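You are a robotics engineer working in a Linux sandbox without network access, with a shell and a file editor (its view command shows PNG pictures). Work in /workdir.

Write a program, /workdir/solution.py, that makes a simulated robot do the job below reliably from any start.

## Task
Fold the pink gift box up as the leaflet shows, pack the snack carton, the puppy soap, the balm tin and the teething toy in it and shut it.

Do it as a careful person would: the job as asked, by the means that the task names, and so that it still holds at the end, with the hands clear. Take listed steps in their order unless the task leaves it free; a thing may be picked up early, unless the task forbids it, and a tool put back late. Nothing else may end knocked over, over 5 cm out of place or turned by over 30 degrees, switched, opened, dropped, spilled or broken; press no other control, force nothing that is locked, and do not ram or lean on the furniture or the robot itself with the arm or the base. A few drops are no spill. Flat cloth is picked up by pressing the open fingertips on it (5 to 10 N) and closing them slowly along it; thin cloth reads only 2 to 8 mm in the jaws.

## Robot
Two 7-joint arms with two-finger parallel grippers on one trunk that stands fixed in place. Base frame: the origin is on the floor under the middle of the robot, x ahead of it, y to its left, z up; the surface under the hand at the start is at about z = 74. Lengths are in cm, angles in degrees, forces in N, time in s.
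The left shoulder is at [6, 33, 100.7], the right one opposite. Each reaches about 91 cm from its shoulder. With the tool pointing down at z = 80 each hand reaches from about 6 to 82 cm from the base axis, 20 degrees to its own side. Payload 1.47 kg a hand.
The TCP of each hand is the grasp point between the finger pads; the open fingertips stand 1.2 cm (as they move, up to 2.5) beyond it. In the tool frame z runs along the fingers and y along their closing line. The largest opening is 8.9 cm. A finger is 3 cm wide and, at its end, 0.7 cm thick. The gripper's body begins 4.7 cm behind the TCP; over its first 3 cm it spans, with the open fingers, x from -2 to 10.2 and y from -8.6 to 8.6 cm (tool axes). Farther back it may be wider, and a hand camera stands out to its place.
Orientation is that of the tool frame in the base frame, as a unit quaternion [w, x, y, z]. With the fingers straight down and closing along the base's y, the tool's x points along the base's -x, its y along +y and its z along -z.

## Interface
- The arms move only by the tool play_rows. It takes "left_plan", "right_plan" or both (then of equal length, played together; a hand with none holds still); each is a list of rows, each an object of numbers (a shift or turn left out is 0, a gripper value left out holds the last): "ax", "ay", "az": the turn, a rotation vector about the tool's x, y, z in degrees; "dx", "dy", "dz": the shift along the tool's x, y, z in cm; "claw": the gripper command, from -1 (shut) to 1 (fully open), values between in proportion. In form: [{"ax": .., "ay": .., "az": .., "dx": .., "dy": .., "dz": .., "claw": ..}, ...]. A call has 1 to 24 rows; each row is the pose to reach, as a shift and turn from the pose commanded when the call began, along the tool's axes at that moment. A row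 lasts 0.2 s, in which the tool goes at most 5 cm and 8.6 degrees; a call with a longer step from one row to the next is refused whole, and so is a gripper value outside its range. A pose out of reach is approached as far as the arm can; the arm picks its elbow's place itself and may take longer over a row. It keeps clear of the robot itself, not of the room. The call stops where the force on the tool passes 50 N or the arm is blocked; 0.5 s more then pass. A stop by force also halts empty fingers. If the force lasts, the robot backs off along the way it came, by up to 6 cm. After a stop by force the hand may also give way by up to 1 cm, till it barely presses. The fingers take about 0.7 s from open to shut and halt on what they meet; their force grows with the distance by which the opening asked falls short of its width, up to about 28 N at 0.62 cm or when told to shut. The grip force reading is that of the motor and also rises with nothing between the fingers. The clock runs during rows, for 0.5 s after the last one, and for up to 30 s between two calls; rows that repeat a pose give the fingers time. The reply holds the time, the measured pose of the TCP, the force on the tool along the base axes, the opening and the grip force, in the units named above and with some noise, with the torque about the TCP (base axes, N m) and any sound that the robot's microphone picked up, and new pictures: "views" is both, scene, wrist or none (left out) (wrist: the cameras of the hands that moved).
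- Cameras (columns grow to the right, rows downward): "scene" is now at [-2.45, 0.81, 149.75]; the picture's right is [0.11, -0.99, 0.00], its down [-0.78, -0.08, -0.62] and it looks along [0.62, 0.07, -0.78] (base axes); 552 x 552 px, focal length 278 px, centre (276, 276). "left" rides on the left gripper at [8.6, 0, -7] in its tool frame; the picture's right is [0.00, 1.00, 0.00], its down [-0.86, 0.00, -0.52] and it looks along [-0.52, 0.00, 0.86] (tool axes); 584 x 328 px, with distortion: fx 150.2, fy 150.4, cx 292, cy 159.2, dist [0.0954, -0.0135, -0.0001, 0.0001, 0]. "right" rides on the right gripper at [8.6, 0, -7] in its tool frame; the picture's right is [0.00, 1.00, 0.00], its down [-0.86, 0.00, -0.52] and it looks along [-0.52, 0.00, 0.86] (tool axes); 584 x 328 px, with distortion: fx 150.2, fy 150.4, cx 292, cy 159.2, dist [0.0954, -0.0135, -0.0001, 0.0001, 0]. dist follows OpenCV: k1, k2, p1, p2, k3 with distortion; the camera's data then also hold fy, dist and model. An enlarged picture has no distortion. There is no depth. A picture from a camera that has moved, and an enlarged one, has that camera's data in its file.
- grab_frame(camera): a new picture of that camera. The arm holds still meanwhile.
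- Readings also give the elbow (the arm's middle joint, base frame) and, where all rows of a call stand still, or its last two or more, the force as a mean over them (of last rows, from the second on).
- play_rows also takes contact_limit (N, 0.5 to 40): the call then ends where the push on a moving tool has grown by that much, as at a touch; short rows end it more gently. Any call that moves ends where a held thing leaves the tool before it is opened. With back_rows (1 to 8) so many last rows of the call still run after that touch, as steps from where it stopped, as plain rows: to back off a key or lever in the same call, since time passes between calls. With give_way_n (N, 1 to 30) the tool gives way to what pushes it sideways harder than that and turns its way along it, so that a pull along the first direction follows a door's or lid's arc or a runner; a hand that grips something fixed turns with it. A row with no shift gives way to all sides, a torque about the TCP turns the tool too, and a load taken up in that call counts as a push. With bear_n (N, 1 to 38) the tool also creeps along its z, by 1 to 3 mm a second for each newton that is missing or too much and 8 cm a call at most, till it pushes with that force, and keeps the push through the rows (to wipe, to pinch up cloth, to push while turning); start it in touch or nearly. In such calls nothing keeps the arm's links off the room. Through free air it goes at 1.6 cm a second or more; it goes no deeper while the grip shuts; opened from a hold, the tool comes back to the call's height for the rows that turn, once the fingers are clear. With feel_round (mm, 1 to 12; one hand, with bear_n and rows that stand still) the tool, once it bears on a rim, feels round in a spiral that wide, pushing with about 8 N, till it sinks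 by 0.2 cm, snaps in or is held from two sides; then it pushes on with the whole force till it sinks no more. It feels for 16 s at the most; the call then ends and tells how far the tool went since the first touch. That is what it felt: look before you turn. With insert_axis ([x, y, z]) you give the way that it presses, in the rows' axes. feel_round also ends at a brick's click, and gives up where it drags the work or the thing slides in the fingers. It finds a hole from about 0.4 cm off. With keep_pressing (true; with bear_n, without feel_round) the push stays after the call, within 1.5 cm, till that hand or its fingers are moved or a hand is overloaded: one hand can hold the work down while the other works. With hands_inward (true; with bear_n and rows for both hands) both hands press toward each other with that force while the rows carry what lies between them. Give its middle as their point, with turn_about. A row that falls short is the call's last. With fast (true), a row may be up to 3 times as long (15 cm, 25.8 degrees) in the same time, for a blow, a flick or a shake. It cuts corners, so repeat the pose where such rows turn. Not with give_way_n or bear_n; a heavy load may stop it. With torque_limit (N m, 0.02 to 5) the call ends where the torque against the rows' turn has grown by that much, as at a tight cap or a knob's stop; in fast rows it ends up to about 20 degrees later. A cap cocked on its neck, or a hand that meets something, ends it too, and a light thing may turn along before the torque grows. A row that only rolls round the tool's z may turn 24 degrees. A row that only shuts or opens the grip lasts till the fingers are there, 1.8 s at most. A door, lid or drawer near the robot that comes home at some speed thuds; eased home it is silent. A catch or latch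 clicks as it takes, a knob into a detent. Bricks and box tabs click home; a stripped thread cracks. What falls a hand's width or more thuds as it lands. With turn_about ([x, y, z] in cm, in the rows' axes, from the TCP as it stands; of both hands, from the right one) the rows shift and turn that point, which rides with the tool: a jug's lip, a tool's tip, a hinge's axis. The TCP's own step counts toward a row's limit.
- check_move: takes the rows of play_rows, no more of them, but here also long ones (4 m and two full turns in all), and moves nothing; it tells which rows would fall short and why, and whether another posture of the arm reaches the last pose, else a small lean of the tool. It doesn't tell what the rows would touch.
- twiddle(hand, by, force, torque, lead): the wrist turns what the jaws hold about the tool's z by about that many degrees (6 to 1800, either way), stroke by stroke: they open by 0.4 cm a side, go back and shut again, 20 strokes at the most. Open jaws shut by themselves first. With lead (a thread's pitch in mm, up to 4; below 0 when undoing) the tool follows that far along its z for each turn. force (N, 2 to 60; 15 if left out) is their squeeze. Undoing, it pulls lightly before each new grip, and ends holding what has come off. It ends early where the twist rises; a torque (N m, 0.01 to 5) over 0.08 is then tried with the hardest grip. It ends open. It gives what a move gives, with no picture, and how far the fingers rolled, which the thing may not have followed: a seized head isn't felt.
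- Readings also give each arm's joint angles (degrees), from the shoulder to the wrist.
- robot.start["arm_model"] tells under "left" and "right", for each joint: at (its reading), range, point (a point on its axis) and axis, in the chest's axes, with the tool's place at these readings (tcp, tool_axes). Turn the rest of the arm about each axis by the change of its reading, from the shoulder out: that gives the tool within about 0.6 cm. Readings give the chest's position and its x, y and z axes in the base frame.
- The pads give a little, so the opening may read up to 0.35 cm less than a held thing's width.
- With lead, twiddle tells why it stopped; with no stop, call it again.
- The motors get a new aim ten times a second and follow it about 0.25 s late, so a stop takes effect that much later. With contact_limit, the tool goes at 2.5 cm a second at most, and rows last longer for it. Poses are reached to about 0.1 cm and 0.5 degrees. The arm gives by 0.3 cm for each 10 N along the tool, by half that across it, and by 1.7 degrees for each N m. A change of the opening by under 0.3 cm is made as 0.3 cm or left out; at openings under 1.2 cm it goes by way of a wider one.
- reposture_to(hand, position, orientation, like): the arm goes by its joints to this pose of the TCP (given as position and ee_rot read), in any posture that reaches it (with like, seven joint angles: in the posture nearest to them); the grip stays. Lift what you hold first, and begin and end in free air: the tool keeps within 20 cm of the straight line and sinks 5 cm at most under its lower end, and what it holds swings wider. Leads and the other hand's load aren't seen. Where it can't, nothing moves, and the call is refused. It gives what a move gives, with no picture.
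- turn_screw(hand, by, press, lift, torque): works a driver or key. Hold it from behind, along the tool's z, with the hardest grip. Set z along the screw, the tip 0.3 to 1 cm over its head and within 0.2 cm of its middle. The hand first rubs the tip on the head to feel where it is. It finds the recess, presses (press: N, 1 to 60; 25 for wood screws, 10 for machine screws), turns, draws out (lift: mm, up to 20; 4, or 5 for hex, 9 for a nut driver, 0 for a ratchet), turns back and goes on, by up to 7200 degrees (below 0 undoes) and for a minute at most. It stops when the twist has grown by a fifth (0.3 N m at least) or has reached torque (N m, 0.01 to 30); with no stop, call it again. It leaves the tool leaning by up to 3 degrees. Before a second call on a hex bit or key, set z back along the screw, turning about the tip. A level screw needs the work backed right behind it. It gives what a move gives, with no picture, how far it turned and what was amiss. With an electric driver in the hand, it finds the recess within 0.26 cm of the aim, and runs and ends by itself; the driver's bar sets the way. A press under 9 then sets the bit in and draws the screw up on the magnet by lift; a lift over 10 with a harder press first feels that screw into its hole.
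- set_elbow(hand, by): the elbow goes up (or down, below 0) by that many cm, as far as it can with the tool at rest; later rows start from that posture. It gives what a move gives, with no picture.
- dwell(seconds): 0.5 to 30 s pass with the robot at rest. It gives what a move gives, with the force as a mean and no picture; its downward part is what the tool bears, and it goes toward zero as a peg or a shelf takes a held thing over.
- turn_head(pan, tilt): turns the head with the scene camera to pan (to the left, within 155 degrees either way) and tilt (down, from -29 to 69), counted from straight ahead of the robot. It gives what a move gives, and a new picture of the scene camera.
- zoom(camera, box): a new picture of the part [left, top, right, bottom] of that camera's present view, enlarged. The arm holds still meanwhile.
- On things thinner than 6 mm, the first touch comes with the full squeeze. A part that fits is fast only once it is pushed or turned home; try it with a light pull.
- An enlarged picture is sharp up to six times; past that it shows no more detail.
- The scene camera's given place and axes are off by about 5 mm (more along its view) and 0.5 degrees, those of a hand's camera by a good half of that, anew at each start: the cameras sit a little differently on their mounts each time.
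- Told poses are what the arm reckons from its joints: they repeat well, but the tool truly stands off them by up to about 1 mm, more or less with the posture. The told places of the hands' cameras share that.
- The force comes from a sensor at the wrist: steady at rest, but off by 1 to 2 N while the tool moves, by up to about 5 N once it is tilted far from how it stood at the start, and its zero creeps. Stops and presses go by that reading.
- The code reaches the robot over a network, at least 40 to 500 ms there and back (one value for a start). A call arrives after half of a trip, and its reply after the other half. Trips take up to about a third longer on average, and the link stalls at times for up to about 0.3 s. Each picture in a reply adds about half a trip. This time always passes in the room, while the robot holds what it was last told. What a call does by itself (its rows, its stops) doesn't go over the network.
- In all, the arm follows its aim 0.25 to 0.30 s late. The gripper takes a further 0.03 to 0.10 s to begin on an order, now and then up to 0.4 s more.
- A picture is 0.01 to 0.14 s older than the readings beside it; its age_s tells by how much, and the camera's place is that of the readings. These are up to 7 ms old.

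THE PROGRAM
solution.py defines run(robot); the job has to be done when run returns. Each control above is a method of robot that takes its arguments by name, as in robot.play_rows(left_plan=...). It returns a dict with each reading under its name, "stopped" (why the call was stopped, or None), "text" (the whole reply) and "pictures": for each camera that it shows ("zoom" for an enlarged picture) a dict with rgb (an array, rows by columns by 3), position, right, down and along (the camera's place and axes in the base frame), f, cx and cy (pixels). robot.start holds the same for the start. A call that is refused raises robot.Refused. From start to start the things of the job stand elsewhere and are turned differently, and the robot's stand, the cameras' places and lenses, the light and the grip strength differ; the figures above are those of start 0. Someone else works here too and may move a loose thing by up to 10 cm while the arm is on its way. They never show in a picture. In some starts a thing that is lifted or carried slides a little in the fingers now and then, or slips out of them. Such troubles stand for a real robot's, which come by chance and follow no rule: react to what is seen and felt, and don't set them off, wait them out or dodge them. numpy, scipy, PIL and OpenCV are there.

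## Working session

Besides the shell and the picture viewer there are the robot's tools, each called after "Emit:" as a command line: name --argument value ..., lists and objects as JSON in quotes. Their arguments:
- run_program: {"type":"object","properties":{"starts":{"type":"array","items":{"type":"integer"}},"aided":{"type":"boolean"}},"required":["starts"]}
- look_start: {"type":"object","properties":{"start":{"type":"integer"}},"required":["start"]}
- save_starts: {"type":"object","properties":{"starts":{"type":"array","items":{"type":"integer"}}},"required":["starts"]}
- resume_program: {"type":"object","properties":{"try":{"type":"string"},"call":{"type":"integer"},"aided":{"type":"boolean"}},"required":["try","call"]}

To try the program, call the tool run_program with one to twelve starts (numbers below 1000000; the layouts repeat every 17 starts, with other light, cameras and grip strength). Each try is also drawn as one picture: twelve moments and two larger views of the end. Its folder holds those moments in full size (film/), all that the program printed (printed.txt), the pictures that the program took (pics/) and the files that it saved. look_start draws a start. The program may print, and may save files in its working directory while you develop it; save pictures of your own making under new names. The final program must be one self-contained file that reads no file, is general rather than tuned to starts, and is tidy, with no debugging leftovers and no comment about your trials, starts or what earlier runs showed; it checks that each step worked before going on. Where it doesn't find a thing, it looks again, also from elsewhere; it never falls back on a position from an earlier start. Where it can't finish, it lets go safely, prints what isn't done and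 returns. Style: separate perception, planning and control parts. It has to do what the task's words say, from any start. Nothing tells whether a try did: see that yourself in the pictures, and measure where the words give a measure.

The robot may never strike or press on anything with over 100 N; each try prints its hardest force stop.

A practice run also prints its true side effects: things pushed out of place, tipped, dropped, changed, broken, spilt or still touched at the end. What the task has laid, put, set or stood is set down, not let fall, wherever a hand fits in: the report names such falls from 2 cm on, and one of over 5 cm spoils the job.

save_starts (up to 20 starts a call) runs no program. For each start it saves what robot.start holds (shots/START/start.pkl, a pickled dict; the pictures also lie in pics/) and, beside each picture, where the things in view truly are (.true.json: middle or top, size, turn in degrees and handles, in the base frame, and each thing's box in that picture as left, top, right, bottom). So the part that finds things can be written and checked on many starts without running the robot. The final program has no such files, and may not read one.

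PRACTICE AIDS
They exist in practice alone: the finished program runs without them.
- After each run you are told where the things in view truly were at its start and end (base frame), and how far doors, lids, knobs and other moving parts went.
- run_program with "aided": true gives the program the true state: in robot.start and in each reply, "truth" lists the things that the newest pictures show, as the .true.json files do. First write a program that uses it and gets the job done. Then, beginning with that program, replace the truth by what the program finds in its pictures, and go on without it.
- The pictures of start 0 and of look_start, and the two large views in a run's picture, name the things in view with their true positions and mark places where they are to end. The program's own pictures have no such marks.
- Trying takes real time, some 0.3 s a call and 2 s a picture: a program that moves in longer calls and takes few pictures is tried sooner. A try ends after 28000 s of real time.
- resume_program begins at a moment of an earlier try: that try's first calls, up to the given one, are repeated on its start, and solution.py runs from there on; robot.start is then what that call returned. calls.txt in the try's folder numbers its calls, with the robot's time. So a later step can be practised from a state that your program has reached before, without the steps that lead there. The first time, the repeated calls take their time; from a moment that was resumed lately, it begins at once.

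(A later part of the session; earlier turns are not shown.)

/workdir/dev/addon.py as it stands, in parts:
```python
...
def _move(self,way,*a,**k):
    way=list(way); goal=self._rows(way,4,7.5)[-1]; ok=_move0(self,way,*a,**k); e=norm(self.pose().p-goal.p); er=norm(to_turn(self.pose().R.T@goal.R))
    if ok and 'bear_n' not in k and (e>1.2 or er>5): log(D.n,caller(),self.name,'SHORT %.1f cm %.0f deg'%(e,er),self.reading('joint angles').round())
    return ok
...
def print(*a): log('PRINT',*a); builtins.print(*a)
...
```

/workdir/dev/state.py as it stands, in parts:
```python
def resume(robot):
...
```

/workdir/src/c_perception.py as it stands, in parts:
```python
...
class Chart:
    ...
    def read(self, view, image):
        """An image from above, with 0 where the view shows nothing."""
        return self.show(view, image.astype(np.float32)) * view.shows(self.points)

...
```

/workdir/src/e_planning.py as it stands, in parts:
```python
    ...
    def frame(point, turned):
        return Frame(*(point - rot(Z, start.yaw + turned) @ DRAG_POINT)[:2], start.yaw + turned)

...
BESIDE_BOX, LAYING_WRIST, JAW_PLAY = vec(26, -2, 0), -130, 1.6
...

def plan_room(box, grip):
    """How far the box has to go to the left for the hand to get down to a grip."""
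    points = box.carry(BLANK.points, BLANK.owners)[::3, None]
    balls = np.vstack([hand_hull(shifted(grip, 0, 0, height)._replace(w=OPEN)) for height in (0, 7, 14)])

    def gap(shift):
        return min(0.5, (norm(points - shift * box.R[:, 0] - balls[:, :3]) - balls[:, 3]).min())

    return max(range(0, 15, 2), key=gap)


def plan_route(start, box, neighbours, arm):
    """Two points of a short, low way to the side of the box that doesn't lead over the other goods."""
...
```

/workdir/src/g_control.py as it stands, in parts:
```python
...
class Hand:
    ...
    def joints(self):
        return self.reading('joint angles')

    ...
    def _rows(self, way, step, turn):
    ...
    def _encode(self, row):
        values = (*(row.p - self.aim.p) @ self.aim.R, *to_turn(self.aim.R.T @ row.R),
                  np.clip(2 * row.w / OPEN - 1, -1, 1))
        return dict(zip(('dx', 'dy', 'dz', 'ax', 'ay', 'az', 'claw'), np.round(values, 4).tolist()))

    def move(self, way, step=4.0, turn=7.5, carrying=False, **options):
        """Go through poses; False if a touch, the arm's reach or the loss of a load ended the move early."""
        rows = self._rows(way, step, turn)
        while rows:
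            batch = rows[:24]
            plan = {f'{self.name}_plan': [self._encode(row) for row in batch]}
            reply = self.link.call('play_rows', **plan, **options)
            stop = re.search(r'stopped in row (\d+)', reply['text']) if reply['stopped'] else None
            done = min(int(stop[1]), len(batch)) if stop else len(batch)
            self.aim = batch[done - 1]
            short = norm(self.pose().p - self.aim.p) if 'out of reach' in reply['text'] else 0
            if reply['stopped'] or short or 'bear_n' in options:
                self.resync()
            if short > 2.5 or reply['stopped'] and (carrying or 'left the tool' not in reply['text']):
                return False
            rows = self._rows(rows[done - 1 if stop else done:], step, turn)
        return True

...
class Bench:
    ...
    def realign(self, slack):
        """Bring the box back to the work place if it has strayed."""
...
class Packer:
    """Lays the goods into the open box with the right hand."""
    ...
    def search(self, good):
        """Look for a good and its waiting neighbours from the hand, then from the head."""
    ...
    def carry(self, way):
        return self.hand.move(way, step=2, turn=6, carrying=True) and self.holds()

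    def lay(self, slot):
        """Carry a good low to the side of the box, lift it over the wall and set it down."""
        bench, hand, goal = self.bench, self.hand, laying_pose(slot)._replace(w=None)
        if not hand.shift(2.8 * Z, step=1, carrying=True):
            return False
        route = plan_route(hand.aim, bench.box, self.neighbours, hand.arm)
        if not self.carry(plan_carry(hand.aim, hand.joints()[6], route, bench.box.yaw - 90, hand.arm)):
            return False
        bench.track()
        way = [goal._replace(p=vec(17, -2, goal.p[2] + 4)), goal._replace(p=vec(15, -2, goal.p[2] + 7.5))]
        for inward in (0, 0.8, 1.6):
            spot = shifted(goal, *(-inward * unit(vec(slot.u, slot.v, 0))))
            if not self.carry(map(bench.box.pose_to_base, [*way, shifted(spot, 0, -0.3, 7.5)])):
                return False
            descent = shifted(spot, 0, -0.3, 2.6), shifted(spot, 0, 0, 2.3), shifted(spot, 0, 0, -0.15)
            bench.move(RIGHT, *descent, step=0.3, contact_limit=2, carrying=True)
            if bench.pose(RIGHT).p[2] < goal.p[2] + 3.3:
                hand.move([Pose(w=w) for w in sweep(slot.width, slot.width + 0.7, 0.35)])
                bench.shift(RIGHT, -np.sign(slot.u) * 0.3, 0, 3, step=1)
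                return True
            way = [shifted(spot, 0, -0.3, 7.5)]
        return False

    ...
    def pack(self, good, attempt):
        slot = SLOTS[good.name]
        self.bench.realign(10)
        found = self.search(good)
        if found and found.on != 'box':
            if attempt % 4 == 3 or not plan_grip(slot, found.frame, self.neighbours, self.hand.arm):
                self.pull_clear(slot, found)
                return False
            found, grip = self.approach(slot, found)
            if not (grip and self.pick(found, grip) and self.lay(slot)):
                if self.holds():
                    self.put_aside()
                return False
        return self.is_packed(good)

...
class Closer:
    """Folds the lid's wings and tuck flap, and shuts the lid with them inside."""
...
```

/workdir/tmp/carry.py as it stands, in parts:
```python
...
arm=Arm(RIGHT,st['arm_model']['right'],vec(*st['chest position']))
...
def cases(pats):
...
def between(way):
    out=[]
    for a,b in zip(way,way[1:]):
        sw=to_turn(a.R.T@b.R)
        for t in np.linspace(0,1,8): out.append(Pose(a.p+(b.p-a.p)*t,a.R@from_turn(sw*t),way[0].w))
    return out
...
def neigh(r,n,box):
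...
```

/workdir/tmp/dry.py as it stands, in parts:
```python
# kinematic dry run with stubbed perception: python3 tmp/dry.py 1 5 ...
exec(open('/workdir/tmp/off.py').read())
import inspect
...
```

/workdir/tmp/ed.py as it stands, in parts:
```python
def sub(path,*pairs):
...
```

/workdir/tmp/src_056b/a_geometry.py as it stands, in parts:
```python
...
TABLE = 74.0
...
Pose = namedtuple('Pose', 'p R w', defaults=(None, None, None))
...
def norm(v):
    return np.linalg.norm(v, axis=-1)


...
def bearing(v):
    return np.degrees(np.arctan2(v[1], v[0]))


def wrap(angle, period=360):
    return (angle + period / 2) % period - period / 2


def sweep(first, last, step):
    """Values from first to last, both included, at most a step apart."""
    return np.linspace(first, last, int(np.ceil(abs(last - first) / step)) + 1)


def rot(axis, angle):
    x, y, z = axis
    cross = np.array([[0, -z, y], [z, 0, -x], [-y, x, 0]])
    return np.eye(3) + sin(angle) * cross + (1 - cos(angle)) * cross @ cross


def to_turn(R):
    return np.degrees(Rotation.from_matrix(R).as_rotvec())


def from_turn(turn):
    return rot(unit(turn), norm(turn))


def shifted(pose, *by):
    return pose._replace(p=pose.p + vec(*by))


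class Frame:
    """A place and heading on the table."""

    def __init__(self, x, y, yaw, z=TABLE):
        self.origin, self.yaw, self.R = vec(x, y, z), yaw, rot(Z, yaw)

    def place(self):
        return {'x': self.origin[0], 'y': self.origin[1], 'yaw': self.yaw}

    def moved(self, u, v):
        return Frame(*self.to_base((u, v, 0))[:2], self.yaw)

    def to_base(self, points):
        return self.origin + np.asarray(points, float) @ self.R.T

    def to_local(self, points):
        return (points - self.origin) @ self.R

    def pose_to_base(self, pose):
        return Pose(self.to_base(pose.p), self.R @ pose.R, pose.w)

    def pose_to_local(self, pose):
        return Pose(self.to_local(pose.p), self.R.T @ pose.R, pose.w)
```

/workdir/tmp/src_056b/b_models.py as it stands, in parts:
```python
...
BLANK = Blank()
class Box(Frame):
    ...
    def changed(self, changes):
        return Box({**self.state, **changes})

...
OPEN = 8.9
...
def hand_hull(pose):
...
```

```bash
cd /workdir && cp -r src tmp/src_059 && cat tmp/ed.py && cat > tmp/e1.py <<'E'
import sys; sys.path.insert(0,'/workdir/tmp')
from ed import sub
sub('a','''class Frame:
''','''def steps(last, way, step, turn):
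    """The poses along a way from the last one, at most a step and a turn apart."""
    poses = []
    for goal in way:
        goal = Pose(*(old if new is None else new for old, new in zip(last, goal)))
        swing = to_turn(last.R.T @ goal.R)
        count = max(1, int(np.ceil(max(norm(goal.p - last.p) / step, norm(swing) / turn) - 1e-6)))
        for t in np.linspace(0, 1, count + 1)[1:]:
            poses.append(Pose(last.p + (goal.p - last.p) * t, last.R @ from_turn(swing * t),
                              last.w + (goal.w - last.w) * t))
        last = goal
    return poses


class Frame:
''')
sub('g','    def _rows(self, way, step, turn):@@@    def _encode(self, row):','',
 'rows = self._rows(way, step, turn)','rows = steps(self.aim, way, step, turn)',
 'rows = self._rows(rows[done','rows = steps(self.aim, rows[done',
 '''        route = plan_route(hand.aim, bench.box, self.neighbours, hand.arm)
        if not self.carry(plan_carry(hand.aim, hand.joints()[6], route, bench.box.yaw - 90, hand.arm)):''',
 '''        if not self.carry(plan_carry(hand.aim, hand.joints()[6], bench.box, self.neighbours, hand.arm)):''',
 '''        self.bench.realign(10)
        found = self.search(good)
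''','''        found = self.search(good)
        self.bench.realign(10)
''')
s=open('/workdir/src/e_planning.py').read()
s=s[:s.index('def plan_room(')]+'''def gap_to_box(box, poses):
    """How near the hand comes to the box in these poses."""
    points = box.carry(BLANK.points, BLANK.owners)[::3, None]
    balls = np.vstack([hand_hull(pose) for pose in poses])
    return (norm(points - balls[:, :3]) - balls[:, 3]).min()


def plan_room(box, grip):
    """How far the box has to go to the left for the hand to get down to a grip."""
    def gap(shift):
        return min(0.5, gap_to_box(box.changed(box.moved(-shift, 0).place()), descent))

    descent = [shifted(grip, 0, 0, height)._replace(w=OPEN) for height in (0, 7, 14)]
    return max(range(0, 15, 2), key=gap)


def via_points(start, goal, box, neighbours, shoulder):
    """Points to go by beside the box; those of short ways that don't lead over other goods come first."""
    def cost(via):
        way = np.vstack([np.linspace(end, via, int(norm(via - end)) + 1) for end in (start, goal)])
        gaps = np.array([norm((way - other.frame.origin)[:, :2]) for other in neighbours])
        return norm(via - start) + norm(goal - via) + np.maximum(0, 7 - gaps).sum()

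    detours = box.to_base(list(itertools.product(range(25, 44, 2), range(0, 36, 2), [goal[2] - TABLE])))
    return sorted([(start + goal) / 2, *detours[norm(detours - shoulder) < norm(start - shoulder)]], key=cost)


def plan_carry(start, wrist, box, neighbours, arm):
    """A low way to the side of the box on which a good stays level and the hand keeps off the lid.

    The good turns to the box's heading mostly at the end, the way round that the wrist's range allows.
    """
    def swing(point):
        return bearing(point - arm.points[0]) - bearing(start.p - arm.points[0])

    goal = box.to_base(BESIDE_BOX + max(start.p[2] - TABLE, 6.3) * Z)
    roughly = wrist - LAYING_WRIST
    turn = roughly + wrap(box.yaw - 90 - bearing(np.cross(Z, start.R[:, 1])) - swing(goal) - roughly)
    turning = [Pose(goal, rot(Z, swing(goal) + angle) @ start.R) for angle in sweep(turn / 4, turn, 30)]
    ways, enough = {}, min(1, gap_to_box(box, [start]))
    for via in via_points(start.p, goal, box, neighbours, arm.points[0]):
        way = [Pose(via, rot(Z, swing(via) + turn / 8) @ start.R), *turning]
        ways.setdefault(gap_to_box(box, steps(start, way[:2], 1.5, 8)).round(1), way)
        if max(ways) >= enough:
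            break
    return ways[max(ways)]


'''
open('/workdir/src/e_planning.py','w').write(s)
E
python3 tmp/e1.py; sed -i 's/goal=self._rows(way,4,7.5)/goal=steps(self.aim,way,4,7.5)/' dev/addon.py; grep -n "_rows\b" src/*.py dev/*.py tmp/dry.py | grep -v play_rows; grep -n "steps" src/*.py
cat > tmp/carry2.py <<'E'
import sys,time; sys.path.insert(0,'/workdir/tmp')
from carry import *
for r,n,g,s,q,box in cases(sys.argv[1:]):
    nb=[x for a,x in neigh(r,n,box) if a!=g]
    t=time.time(); way=[s]+plan_carry(s,q[6],box,nb,arm); t=time.time()-t
    g1,g3=gap(box,between(way[:3])),gap(box,between(way),1)
    over=min([norm((p.p-o.frame.origin)[:2]) for p in between(way[:3]) for o in nb],default=99)
    if min(g1,g3)<2 or over<5: print(r,n,g,box.to_local(s.p).round(1),box.to_local(way[1].p).round(1),'cam %.0f'%wrap(bearing(np.cross(Z,s.R[:,1]))-box.yaw),'gaps way %.1f wrist %.1f over %.1f t %.2f'%(g1,g3,over,t))
E
python3 tmp/carry2.py 055 056 059; tail -c 200 src/e_planning.py | cat -A | tail -4; tail -c 100 tmp/src_059/e_planning.py | cat -A | tail -3
```

```text
def sub(path,*pairs):
    path='/workdir/src/'+{'a':'a_geometry','b':'b_models','c':'c_perception','e':'e_planning','g':'g_control'}[path]+'.py' if len(path)==1 else path
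    s=open(path).read()
    for a,b in zip(pairs[::2],pairs[1::2]):
        if '@@@' in a:
            x,y=a.split('@@@'); assert s.count(x)==1,(s.count(x),x); i=s.index(x); j=s.index(y,i+len(x)) if y else len(s); s=s[:i]+b+s[j:]
        else:
            assert s.count(a)==1,(s.count(a),a); s=s.replace(a,b)
    open(path,'w').write(s)
src/a_geometry.py:87:def steps(last, way, step, turn):
src/e_planning.py:324:        ways.setdefault(gap_to_box(box, steps(start, way[:2], 1.5, 8)).round(1), way)
src/g_control.py:38:        rows = steps(self.aim, way, step, turn)
src/g_control.py:51:            rows = steps(self.aim, rows[done - 1 if stop else done:], step, turn)
src/g_control.py:143:    """What all steps share: the hands, and what is known of the table and the box."""
src/h_run.py:3:    steps = {'find the box': bench.survey, 'fold the box up': Folder(bench).run,
src/h_run.py:5:    for index, step in enumerate(steps.values()):
src/h_run.py:10:            print(f'Not done: {", ".join(list(steps)[index:])} ({trouble}).')
055_start31 276 soap [32.4 13.4  5.9] [33.   6.   6.3] cam 58 gaps way 5.2 wrist 1.7 over 6.8 t 0.01
056_start35 248 carton [32.  16.6  7.6] [27.  14.   7.6] cam -168 gaps way 1.6 wrist 4.8 over 3.6 t 0.04
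056_start36 216 carton [35.5 14.3  7.1] [41.  -0.   7.1] cam 161 gaps way 5.9 wrist 7.6 over 2.8 t 0.02
056_start36 237 soap [34.7 21.3  6.3] [25.  14.   6.3] cam -103 gaps way 3.7 wrist 6.6 over 4.7 t 0.02
056_start42 237 soap [21.9  5.6  6.2] [25.   2.   6.3] cam -127 gaps way 1.0 wrist 1.7 over 15.1 t 0.01
056_start43 326 toy [20.9 14.9  5.3] [25.  14.   6.3] cam -145 gaps way 1.2 wrist 5.7 over 99.0 t 0.12
056_start44 249 soap [42.2  1.8  6.3] [34.1 -0.1  6.3] cam 93 gaps way 1.8 wrist 4.4 over 14.4 t 0.01
056_start63 219 carton [23.6 17.1  6.4] [27.  12.   6.4] cam 119 gaps way 1.7 wrist 6.2 over 6.7 t 0.01
059_start37 283 toy [25.6 17.6  6. ] [25.8  7.8  6.2] cam -163 gaps way 1.9 wrist 6.6 over 99.0 t 0.01
059_start50 218 carton [36.3 11.2  6.6] [25.   2.   6.6] cam 163 gaps way 2.0 wrist 3.7 over 1.6 t 0.02
059_start52 238 carton [31.4 16.1  6.6] [25.   8.   6.6] cam -168 gaps way 1.0 wrist 2.9 over 3.3 t 0.04
059_start52 260 soap [27.4 22.   7. ] [25. 14.  7.] cam -71 gaps way 8.9 wrist 5.0 over 4.9 t 0.02
059_start58 224 carton [30.6 13.   6.2] [29.  12.   6.3] cam 157 gaps way 1.2 wrist 4.7 over 4.1 t 0.06
059_start60 308 toy [20.5 15.1  5.6] [25.  14.   6.3] cam -145 gaps way 1.1 wrist 5.5 over 99.0 t 0.12
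            break$
    return ways[max(ways)]$
$
$
    return [Pose(route[0], rot(Z, swerve + turn / 8) @ start.R), *turning]$
$
$
```

```bash
cd /workdir && sed -i 's/def steps(last/def interpolate(last/' src/a_geometry.py && sed -i 's/ steps(start, way/ interpolate(start, way/' src/e_planning.py && sed -i 's/= steps(self.aim/= interpolate(self.aim/' src/g_control.py && sed -i 's/goal=steps(self.aim/goal=interpolate(self.aim/' dev/addon.py && ./mk x1 && python3 tmp/dry.py 1 5 | tail -6 && python3 tmp/res.py 059_start58 237 && ./mk state x2; cat dev/x2.py; cat src/h_run.py; sed -n 335,470p src/g_control.py
```

```text
1974 solution.py
start 1
The gift box is folded, packed and shut.
  calls 392 t 874
start 5
The gift box is folded, packed and shut.
  calls 369 t 817
237 pack.is_packed.sight {'front': 90.4, 'back': 89.4, 'flap': 2.4, 'left front ear': 94.0, 'left back ear': 88.4, 'left outer': 90.0, 'left top': 90.0, 'left inner': 90.0, 'right front ear': 90.6, 'right back ear': 84.7, 'right outer': 90.0, 'right top': 90.0, 'right inner': 90.0, 'right wing': 2.5, 'x': 43.5, 'y': 14.2, 'yaw': -123.0}
1990 solution.py
@guarded
def run(robot):
    b=resume(robot); b.work=Frame(**b.box.place()); Packer(b).run(); Closer(b).run()
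def run(robot):
    bench = Bench(Link(robot))
    steps = {'find the box': bench.survey, 'fold the box up': Folder(bench).run,
             'pack the goods': Packer(bench).run, 'shut the box': Closer(bench).run}
    for index, step in enumerate(steps.values()):
        try:
            step()
        except (Unfinished, robot.Refused) as trouble:
            bench.let_go()
            print(f'Not done: {", ".join(list(steps)[index:])} ({trouble}).')
            return
    print('The gift box is folded, packed and shut.')
        self.hands[side].hold_down(30)
        self.bench.track()

    def lid_end(self, angle, aside=0):
        return back_lift_pose(self.bench.box, angle, aside)

    def start_back_wall(self):
        """Tip the blank over the table's edge to get under the lid's end, and raise that."""
        bench = self.bench
        bench.hover(LEFT, shifted(self.lid_end(3, 4), 0, 0, 5))
        tipping = tips_at((4, -9, 0.5), leaning(15, 0, 60))
        bench.hover(RIGHT, shifted(tipping, 0, 0, 6))
        bench.move(LEFT, shifted(self.lid_end(3, 4), 0, 0, 5), self.lid_end(8, 4))
        bench.move(RIGHT, tipping)
        bench.move(RIGHT, shifted(tipping, 0, 0, -0.9), step=0.25)
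        bench.move(LEFT, self.lid_end(8), step=1)
        bench.move(RIGHT, shifted(tipping, 0, 0, 0.5), step=0.3)
        self.hands[RIGHT].rise_to(7)
        pose = holding_pose(RIGHT, 2, 0)
        bench.travel(RIGHT, shifted(pose, 0, 0, 4))
        bench.move(RIGHT, pose)
        self.hands[RIGHT].hold_down(30)
        if bench.track('back')['back'] > 3:
            bench.move(LEFT, *map(self.lid_end, [*sweep(10, 28, 3), *sweep(35, 85, 5), *sweep(80, 30, 10)]))
        else:
            self.hands[LEFT].withdraw(8)
        self.hands[RIGHT].rise_to(6)
        return bench.track('back')['back'] > 25

    def set_back_wall(self, overfold=160):
        """Lay the back wall over till its crease keeps it upright."""
        bench = self.bench
        self.hold(RIGHT, 18.5, 1.3, w=5, above=4)
        down_the_lid = [back_press_pose(128, radius) for radius in (17, 12, 8, 4.6)]
        bench.move(LEFT, *map(self.lid_end, sweep(bench.box['back'] - 8, 130, 5)))
        bench.move(LEFT, *down_the_lid, step=1.5)
        bench.move(LEFT, *map(back_press_pose, sweep(130, overfold, 3)))
        self.wait(15)
        bench.move(LEFT, *map(back_press_pose, sweep(overfold - 5, 130, 5)), *down_the_lid[::-1], step=1.5)
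        bench.move(LEFT, *map(self.lid_end, sweep(128, 72, 5)))
        bench.box = bench.box.changed({'back': 90, 'left back ear': -18, 'right back ear': -18})
        return bench.track('back')['back'] > 83

    def set_front_wall(self, overfold=164):
        """Lift the front wall from below and lay it over till its crease keeps it upright."""
        bench = self.bench
        first = max(-12, bench.box['front'] - 25)
        under = front_wall_pose(first)
        bench.travel(RIGHT, shifted(under, 0, -2, 10))
        bench.move(RIGHT, shifted(under, 0, -2, 3))
        if bench.move(RIGHT, shifted(under, 0, -2, 0), under, step=0.5, contact_limit=8):
            bench.move(RIGHT, *map(front_wall_pose, [*sweep(first + 4, 140, 4.7), *sweep(143, overfold, 3)]))
            self.wait(15)
            bench.move(RIGHT, *map(front_wall_pose, sweep(155, 60, 8)))
            bench.box = bench.box.changed({'front': 90, 'left front ear': -28, 'right front ear': -28})
        bench.shift(RIGHT, 0, -2, 6)
        bench.park(RIGHT, 12)
        return bench.track('front')['front'] > 83

    def fold_ear(self, side, end, overfold=150):
        bench, name = self.bench, f'{HAND[side]} {end} ear'
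        first = max(-42, bench.box[name] - 22)

        def pose(angle):
            return (back_ear_pose if end == 'back' else front_ear_pose)(side, angle)

        if end == 'back':
            bench.travel(side, shifted(pose(first), side * 8, 1, 8))
            way = shifted(pose(first), side * 5, 1.5, 0.3), shifted(pose(first), 0, 1.5, 0.1)
            bench.move(side, *way, step=2)
        else:
            bench.travel(side, shifted(pose(first), 0, -1.5, 7))
            bench.move(side, shifted(pose(first), 0, -1.5, 0), step=2)
        bench.move(side, *map(pose, [*sweep(first, 90, 7), *sweep(95, overfold, 6.2)]))
        self.wait(15)
        bench.move(side, *map(pose, sweep(overfold, 85, 8.2)))
        self.hands[side].withdraw(9)
        bench.shift(side, side * 10, 0, 1)
        bench.box = bench.box.changed({name: 90})
        return bench.track(name)[name] > 78

    def straighten_back_wall(self):
        """Folding its ears pushes the back wall outward; push it upright again."""
        bench = self.bench
        bench.travel(LEFT, self.lid_end(74, 10))
        bench.move(LEFT, self.lid_end(74))
        bench.move(LEFT, self.lid_end(85), self.lid_end(96), step=0.8)
        bench.move(LEFT, self.lid_end(76), self.lid_end(76, 12), step=2)
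        return bench.track('back')['back'] > 85

    def touch_side_edge(self, side, v):
        """Bring the back of a finger to the free edge of a side, where that juts over the table."""
        bench, pose = self.bench, side_roll_pose(side, v, 0, 0, 12)
        bench.travel(side, shifted(pose, side * 1.2, 0, 9))
        bench.move(side, shifted(pose, side * 1.2, 0, 4.2))
        if bench.move(side, shifted(pose, side * 1.2, 0, 0), contact_limit=4, step=0.5):
            bench.move(side, shifted(pose, -side * 0.8, 0, 0), contact_limit=1.5, step=0.1)
            miss = bench.pose(side).p[0] - pose.p[0]
            if abs(miss) < 0.7:
                bench.box = bench.box.changed(dict(zip('xy', bench.box.to_base((miss / 2, 0, 0)))))
                return True
        bench.shift(side, side * 1.5, 0, 0)
        bench.park(side)
        bench.track()
        return False

    def roll_side(self, side):
        """Buckle a side at its top crease, raise the outer wall and roll the inner one in over the ears."""
        bench = self.bench

        def roll(v, *stations, **options):
            bench.move(side, *(side_roll_pose(side, v, *station) for station in stations), **options)

        v = np.clip(-1.9 - bench.edge.to_local(bench.box.to_base((side * 24, 0, 0)))[1], -5.6, -5)
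        if not self.touch_side_edge(side, v):
            return False
        roll(v, (3, 3, 12), (7, 9, 12), (10, 17, 10), (12, 27, 3), (13, 40, 0), (13, 55, 0), step=0.4, turn=4)
        roll(v, (13, 68, 3), (13, 78, 18), (13, 90, 22, 3.2), (12, 110, 30, 3.2), (10, 130, 30, 3.2),
             (8, 140, 30, 3.2), step=0.5, turn=4)
        self.wait(3)
        roll(v, (10, 128, 55, 2.6), step=0.5, turn=4)
        raising = ((v, 22, 55, 0), (-3.5, 40, 55, 0), (-2.5, 55, 48, -5), (-2.5, 72, 33, -10),
                   (-2.5, 87, 18, -15))
        bench.move(side, *(side_raise_pose(side, *station) for station in raising), step=0.4, turn=4)
        roll(-2.5, (88, 120, 15, 3.8, -15, None), (89, 140, 8, 4.0, -15, None),
             (90, 148, 2, 4.4, -15, 3.2, 99), (90, 159, -2, 4.8, -15, 2.6, 98), step=0.3, turn=3)
        bench.box = bench.box.changed({f'{HAND[side]} {part}': 90 for part in SIDE_PARTS})
        return True

    def lock_side(self, side):
        """Squeeze the double wall, rock it till its tabs are over their slots, and press it home."""
        bench, hand, lean, clicks = self.bench, self.hands[side], -2, self.bench.link.clicks
        hand.set_opening(0)
        for rock in (0, 4, 3, -5, 0):
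            p, R, w = bench.pose(side)
            rock = -lean if w < 1.3 else rock
```

```bash
cd /workdir && cut -c1-160 dev/state.py | tail -12 && cat > dev/x5.py <<'E'
@guarded
def run(robot):
    b=resume(robot); p=Packer(b); p.waiting.pop(0); p.run(); Closer(b).run()
E
./mk state x5
```

```text
    CAMS={'left': {'name': 'left', 'play': [0.25, 0.25, 0.25, 0.25, 0.25, 0.25], 'mount': [-0.01312908460105742, 0.03776702069492663, -0.021088949234282124, -0.
    s=dict(robot.dwell(seconds=.5)); s['arm_model']={'left': {'at': [71.24, -28.91, -49.84, 121.08, -22.15, 79.29, -150.57], 'range': [[-175.0, 175.0], [-116.0,
    class Rb:
        start=s
        def __getattr__(self,a): return getattr(robot,a)
    l=Link.__new__(Link); l.robot=Rb(); l.readings=s; l.hands={side:Hand(l,side) for side in HAND}; l.cameras={}; l.clicks=0; D.n=238
    for n,c in CAMS.items():
        l.cameras[n]=Camera.__new__(Camera); l.cameras[n].__dict__.update({a:np.array(b) if isinstance(b,list) else b for a,b in c.items()})
    for h in l.hands.values():
        if h.aim.w<1.2: h.aim=h.aim._replace(w=0)
    l.head=Pose(np.array([-1.73, 0.36, 150.82]),np.array([[0.0423, -0.6925, 0.7202], [-0.9991, -0.0293, 0.0305], [0.0, -0.7208, -0.6931]]))
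    b=Bench(l); b.box=Box({'front': 90.4265573721963, 'back': 89.44808289139743, 'lid': 1.6855874204270598, 'flap': 2.3710367997371584, 'left front ear': 93.957
1990 solution.py
```

Emit:
resume_program --try "059_start58" --call 237 --aided true

```text
start 58: the program ran to its end; ended at 836 s after 166 calls; force stops 0; side effects: none; picture: runs/060_start58/film.png
truly, at the start (base frame, cm): pink gift box middle [57.5, 24.4, 74.1], turned -43.0 degrees; snack carton middle [60.7, -16.8, 75.8], turned 67.0 degrees; pink gift box inside top [57.8, 24.6, 74.3], turned -43.0 degrees; puppy soap middle [52.9, -17.8, 75.7], turned 74.0 degrees; balm tin middle [65.7, -22.9, 75.7], turned 70.0 degrees; teething toy middle [73.0, -21.6, 75.7], turned 75.0 degrees; pink gift box front wall middle [51.5, 18.0, 74.1], turned to 0.0 degrees (shut 90.0, open 0.0); pink gift box left front ear middle [43.5, 25.7, 74.1], turned to -0.0 degrees (shut 90.0, open 0.0); pink gift box right front ear middle [59.6, 10.4, 74.1], turned to -0.0 degrees (shut 90.0, open 0.0); pink gift box left outer wall middle [48.9, 32.4, 74.1], turned to -0.0 degrees (shut 90.0, open 0.0); pink gift box left wall top middle [46.6, 34.7, 74.1], turned to 0.0 degrees (shut 90.0, open 0.0); pink gift box right outer wall middle [66.0, 16.3, 74.1], turned to -0.0 degrees (shut 90.0, open 0.0); pink gift box left inner wall middle [44.3, 36.8, 74.1], turned to 0.0 degrees (shut 90.0, open 0.0); pink gift box right wall top middle [68.4, 14.0, 74.1], turned to 0.0 degrees (shut 90.0, open 0.0); pink gift box back wall middle [63.5, 30.8, 74.1], turned to -0.0 degrees (shut 90.0, open 0.0); pink gift box right inner wall middle [70.7, 11.9, 74.1], turned to 0.0 degrees (shut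 90.0, open 0.0)
truly, at the end (base frame, cm): pink gift box middle [47.8, 14.2, 74.1], turned -92.0 degrees; snack carton middle [49.7, 10.4, 75.3], turned 177.0 degrees; pink gift box inside top [48.2, 14.2, 74.3], turned -92.0 degrees; puppy soap middle [51.6, 17.5, 75.2], turned 87.0 degrees; balm tin middle [47.0, 18.5, 75.2], turned 97.0 degrees; teething toy middle [44.5, 11.6, 75.2], turned 88.0 degrees; pink gift box left wall top middle [48.1, 22.7, 79.9], turned to 94.2 degrees (shut 90.0, open 0.0); pink gift box left front ear middle [44.8, 22.8, 76.9], turned to 89.5 degrees (shut 90.0, open 0.0); pink gift box left outer wall middle [48.1, 23.1, 77.1], turned to 89.6 degrees (shut 90.0, open 0.0); pink gift box left lid wing middle [48.0, 21.9, 77.7], turned to 91.4 degrees (shut 90.0, open 0.0); pink gift box left inner wall middle [48.1, 22.4, 77.0], turned to 85.9 degrees (shut 90.0, open 0.0); pink gift box right wall top middle [47.6, 5.7, 79.9], turned to 93.8 degrees (shut 90.0, open 0.0); pink gift box left back ear middle [51.3, 22.6, 76.9], turned to 89.5 degrees (shut 90.0, open 0.0); pink gift box right outer wall middle [47.6, 5.4, 77.1], turned to 89.6 degrees (shut 90.0, open 0.0); pink gift box right front ear middle [44.3, 5.8, 76.9], turned to 89.5 degrees (shut 90.0, open 0.0); pink gift box right inner wall middle [47.6, 6.1, 77.1], turned to 86.2 degrees (shut 90.0, open 0.0)
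truly, parts that move: pink gift box front wall turns from 90 (shut) to 0 (open) degrees: 0 at the start, -0.1 to 152.7 on the way, 89.7 at the end; pink gift box left front ear turns from 90 (shut) to 0 (open) degrees: -0 at the start, -51.5 to 153.1 on the way, 89.5 at the end; pink gift box right front ear turns from 90 (shut) to 0 (open) degrees: -0 at the start, -51.5 to 152.6 on the way, 89.5 at the end; pink gift box left outer wall turns from 90 (shut) to 0 (open) degrees: -0 at the start, -0 to 90.4 on the way, 89.6 at the end; pink gift box left wall top turns from 90 (shut) to 0 (open) degrees: 0 at the start, 0 to 126.5 on the way, 94.2 at the end; pink gift box right outer wall turns from 90 (shut) to 0 (open) degrees: -0 at the start, -0 to 90.5 on the way, 89.6 at the end; pink gift box left inner wall turns from 90 (shut) to 0 (open) degrees: 0 at the start, 0 to 109.3 on the way, 85.9 at the end; pink gift box right wall top turns from 90 (shut) to 0 (open) degrees: 0 at the start, -0.4 to 126.1 on the way, 93.8 at the end
```

```bash
cd /workdir && tmp/sm 060 | cut -c1-200; ./mk x1
```

```text
== 060_start58
286 pack.lay.carry row 7 (right hand): the held thing left the tool Lw=93  Rw=91 
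END calls 403 t 835.9 
1974 solution.py
```

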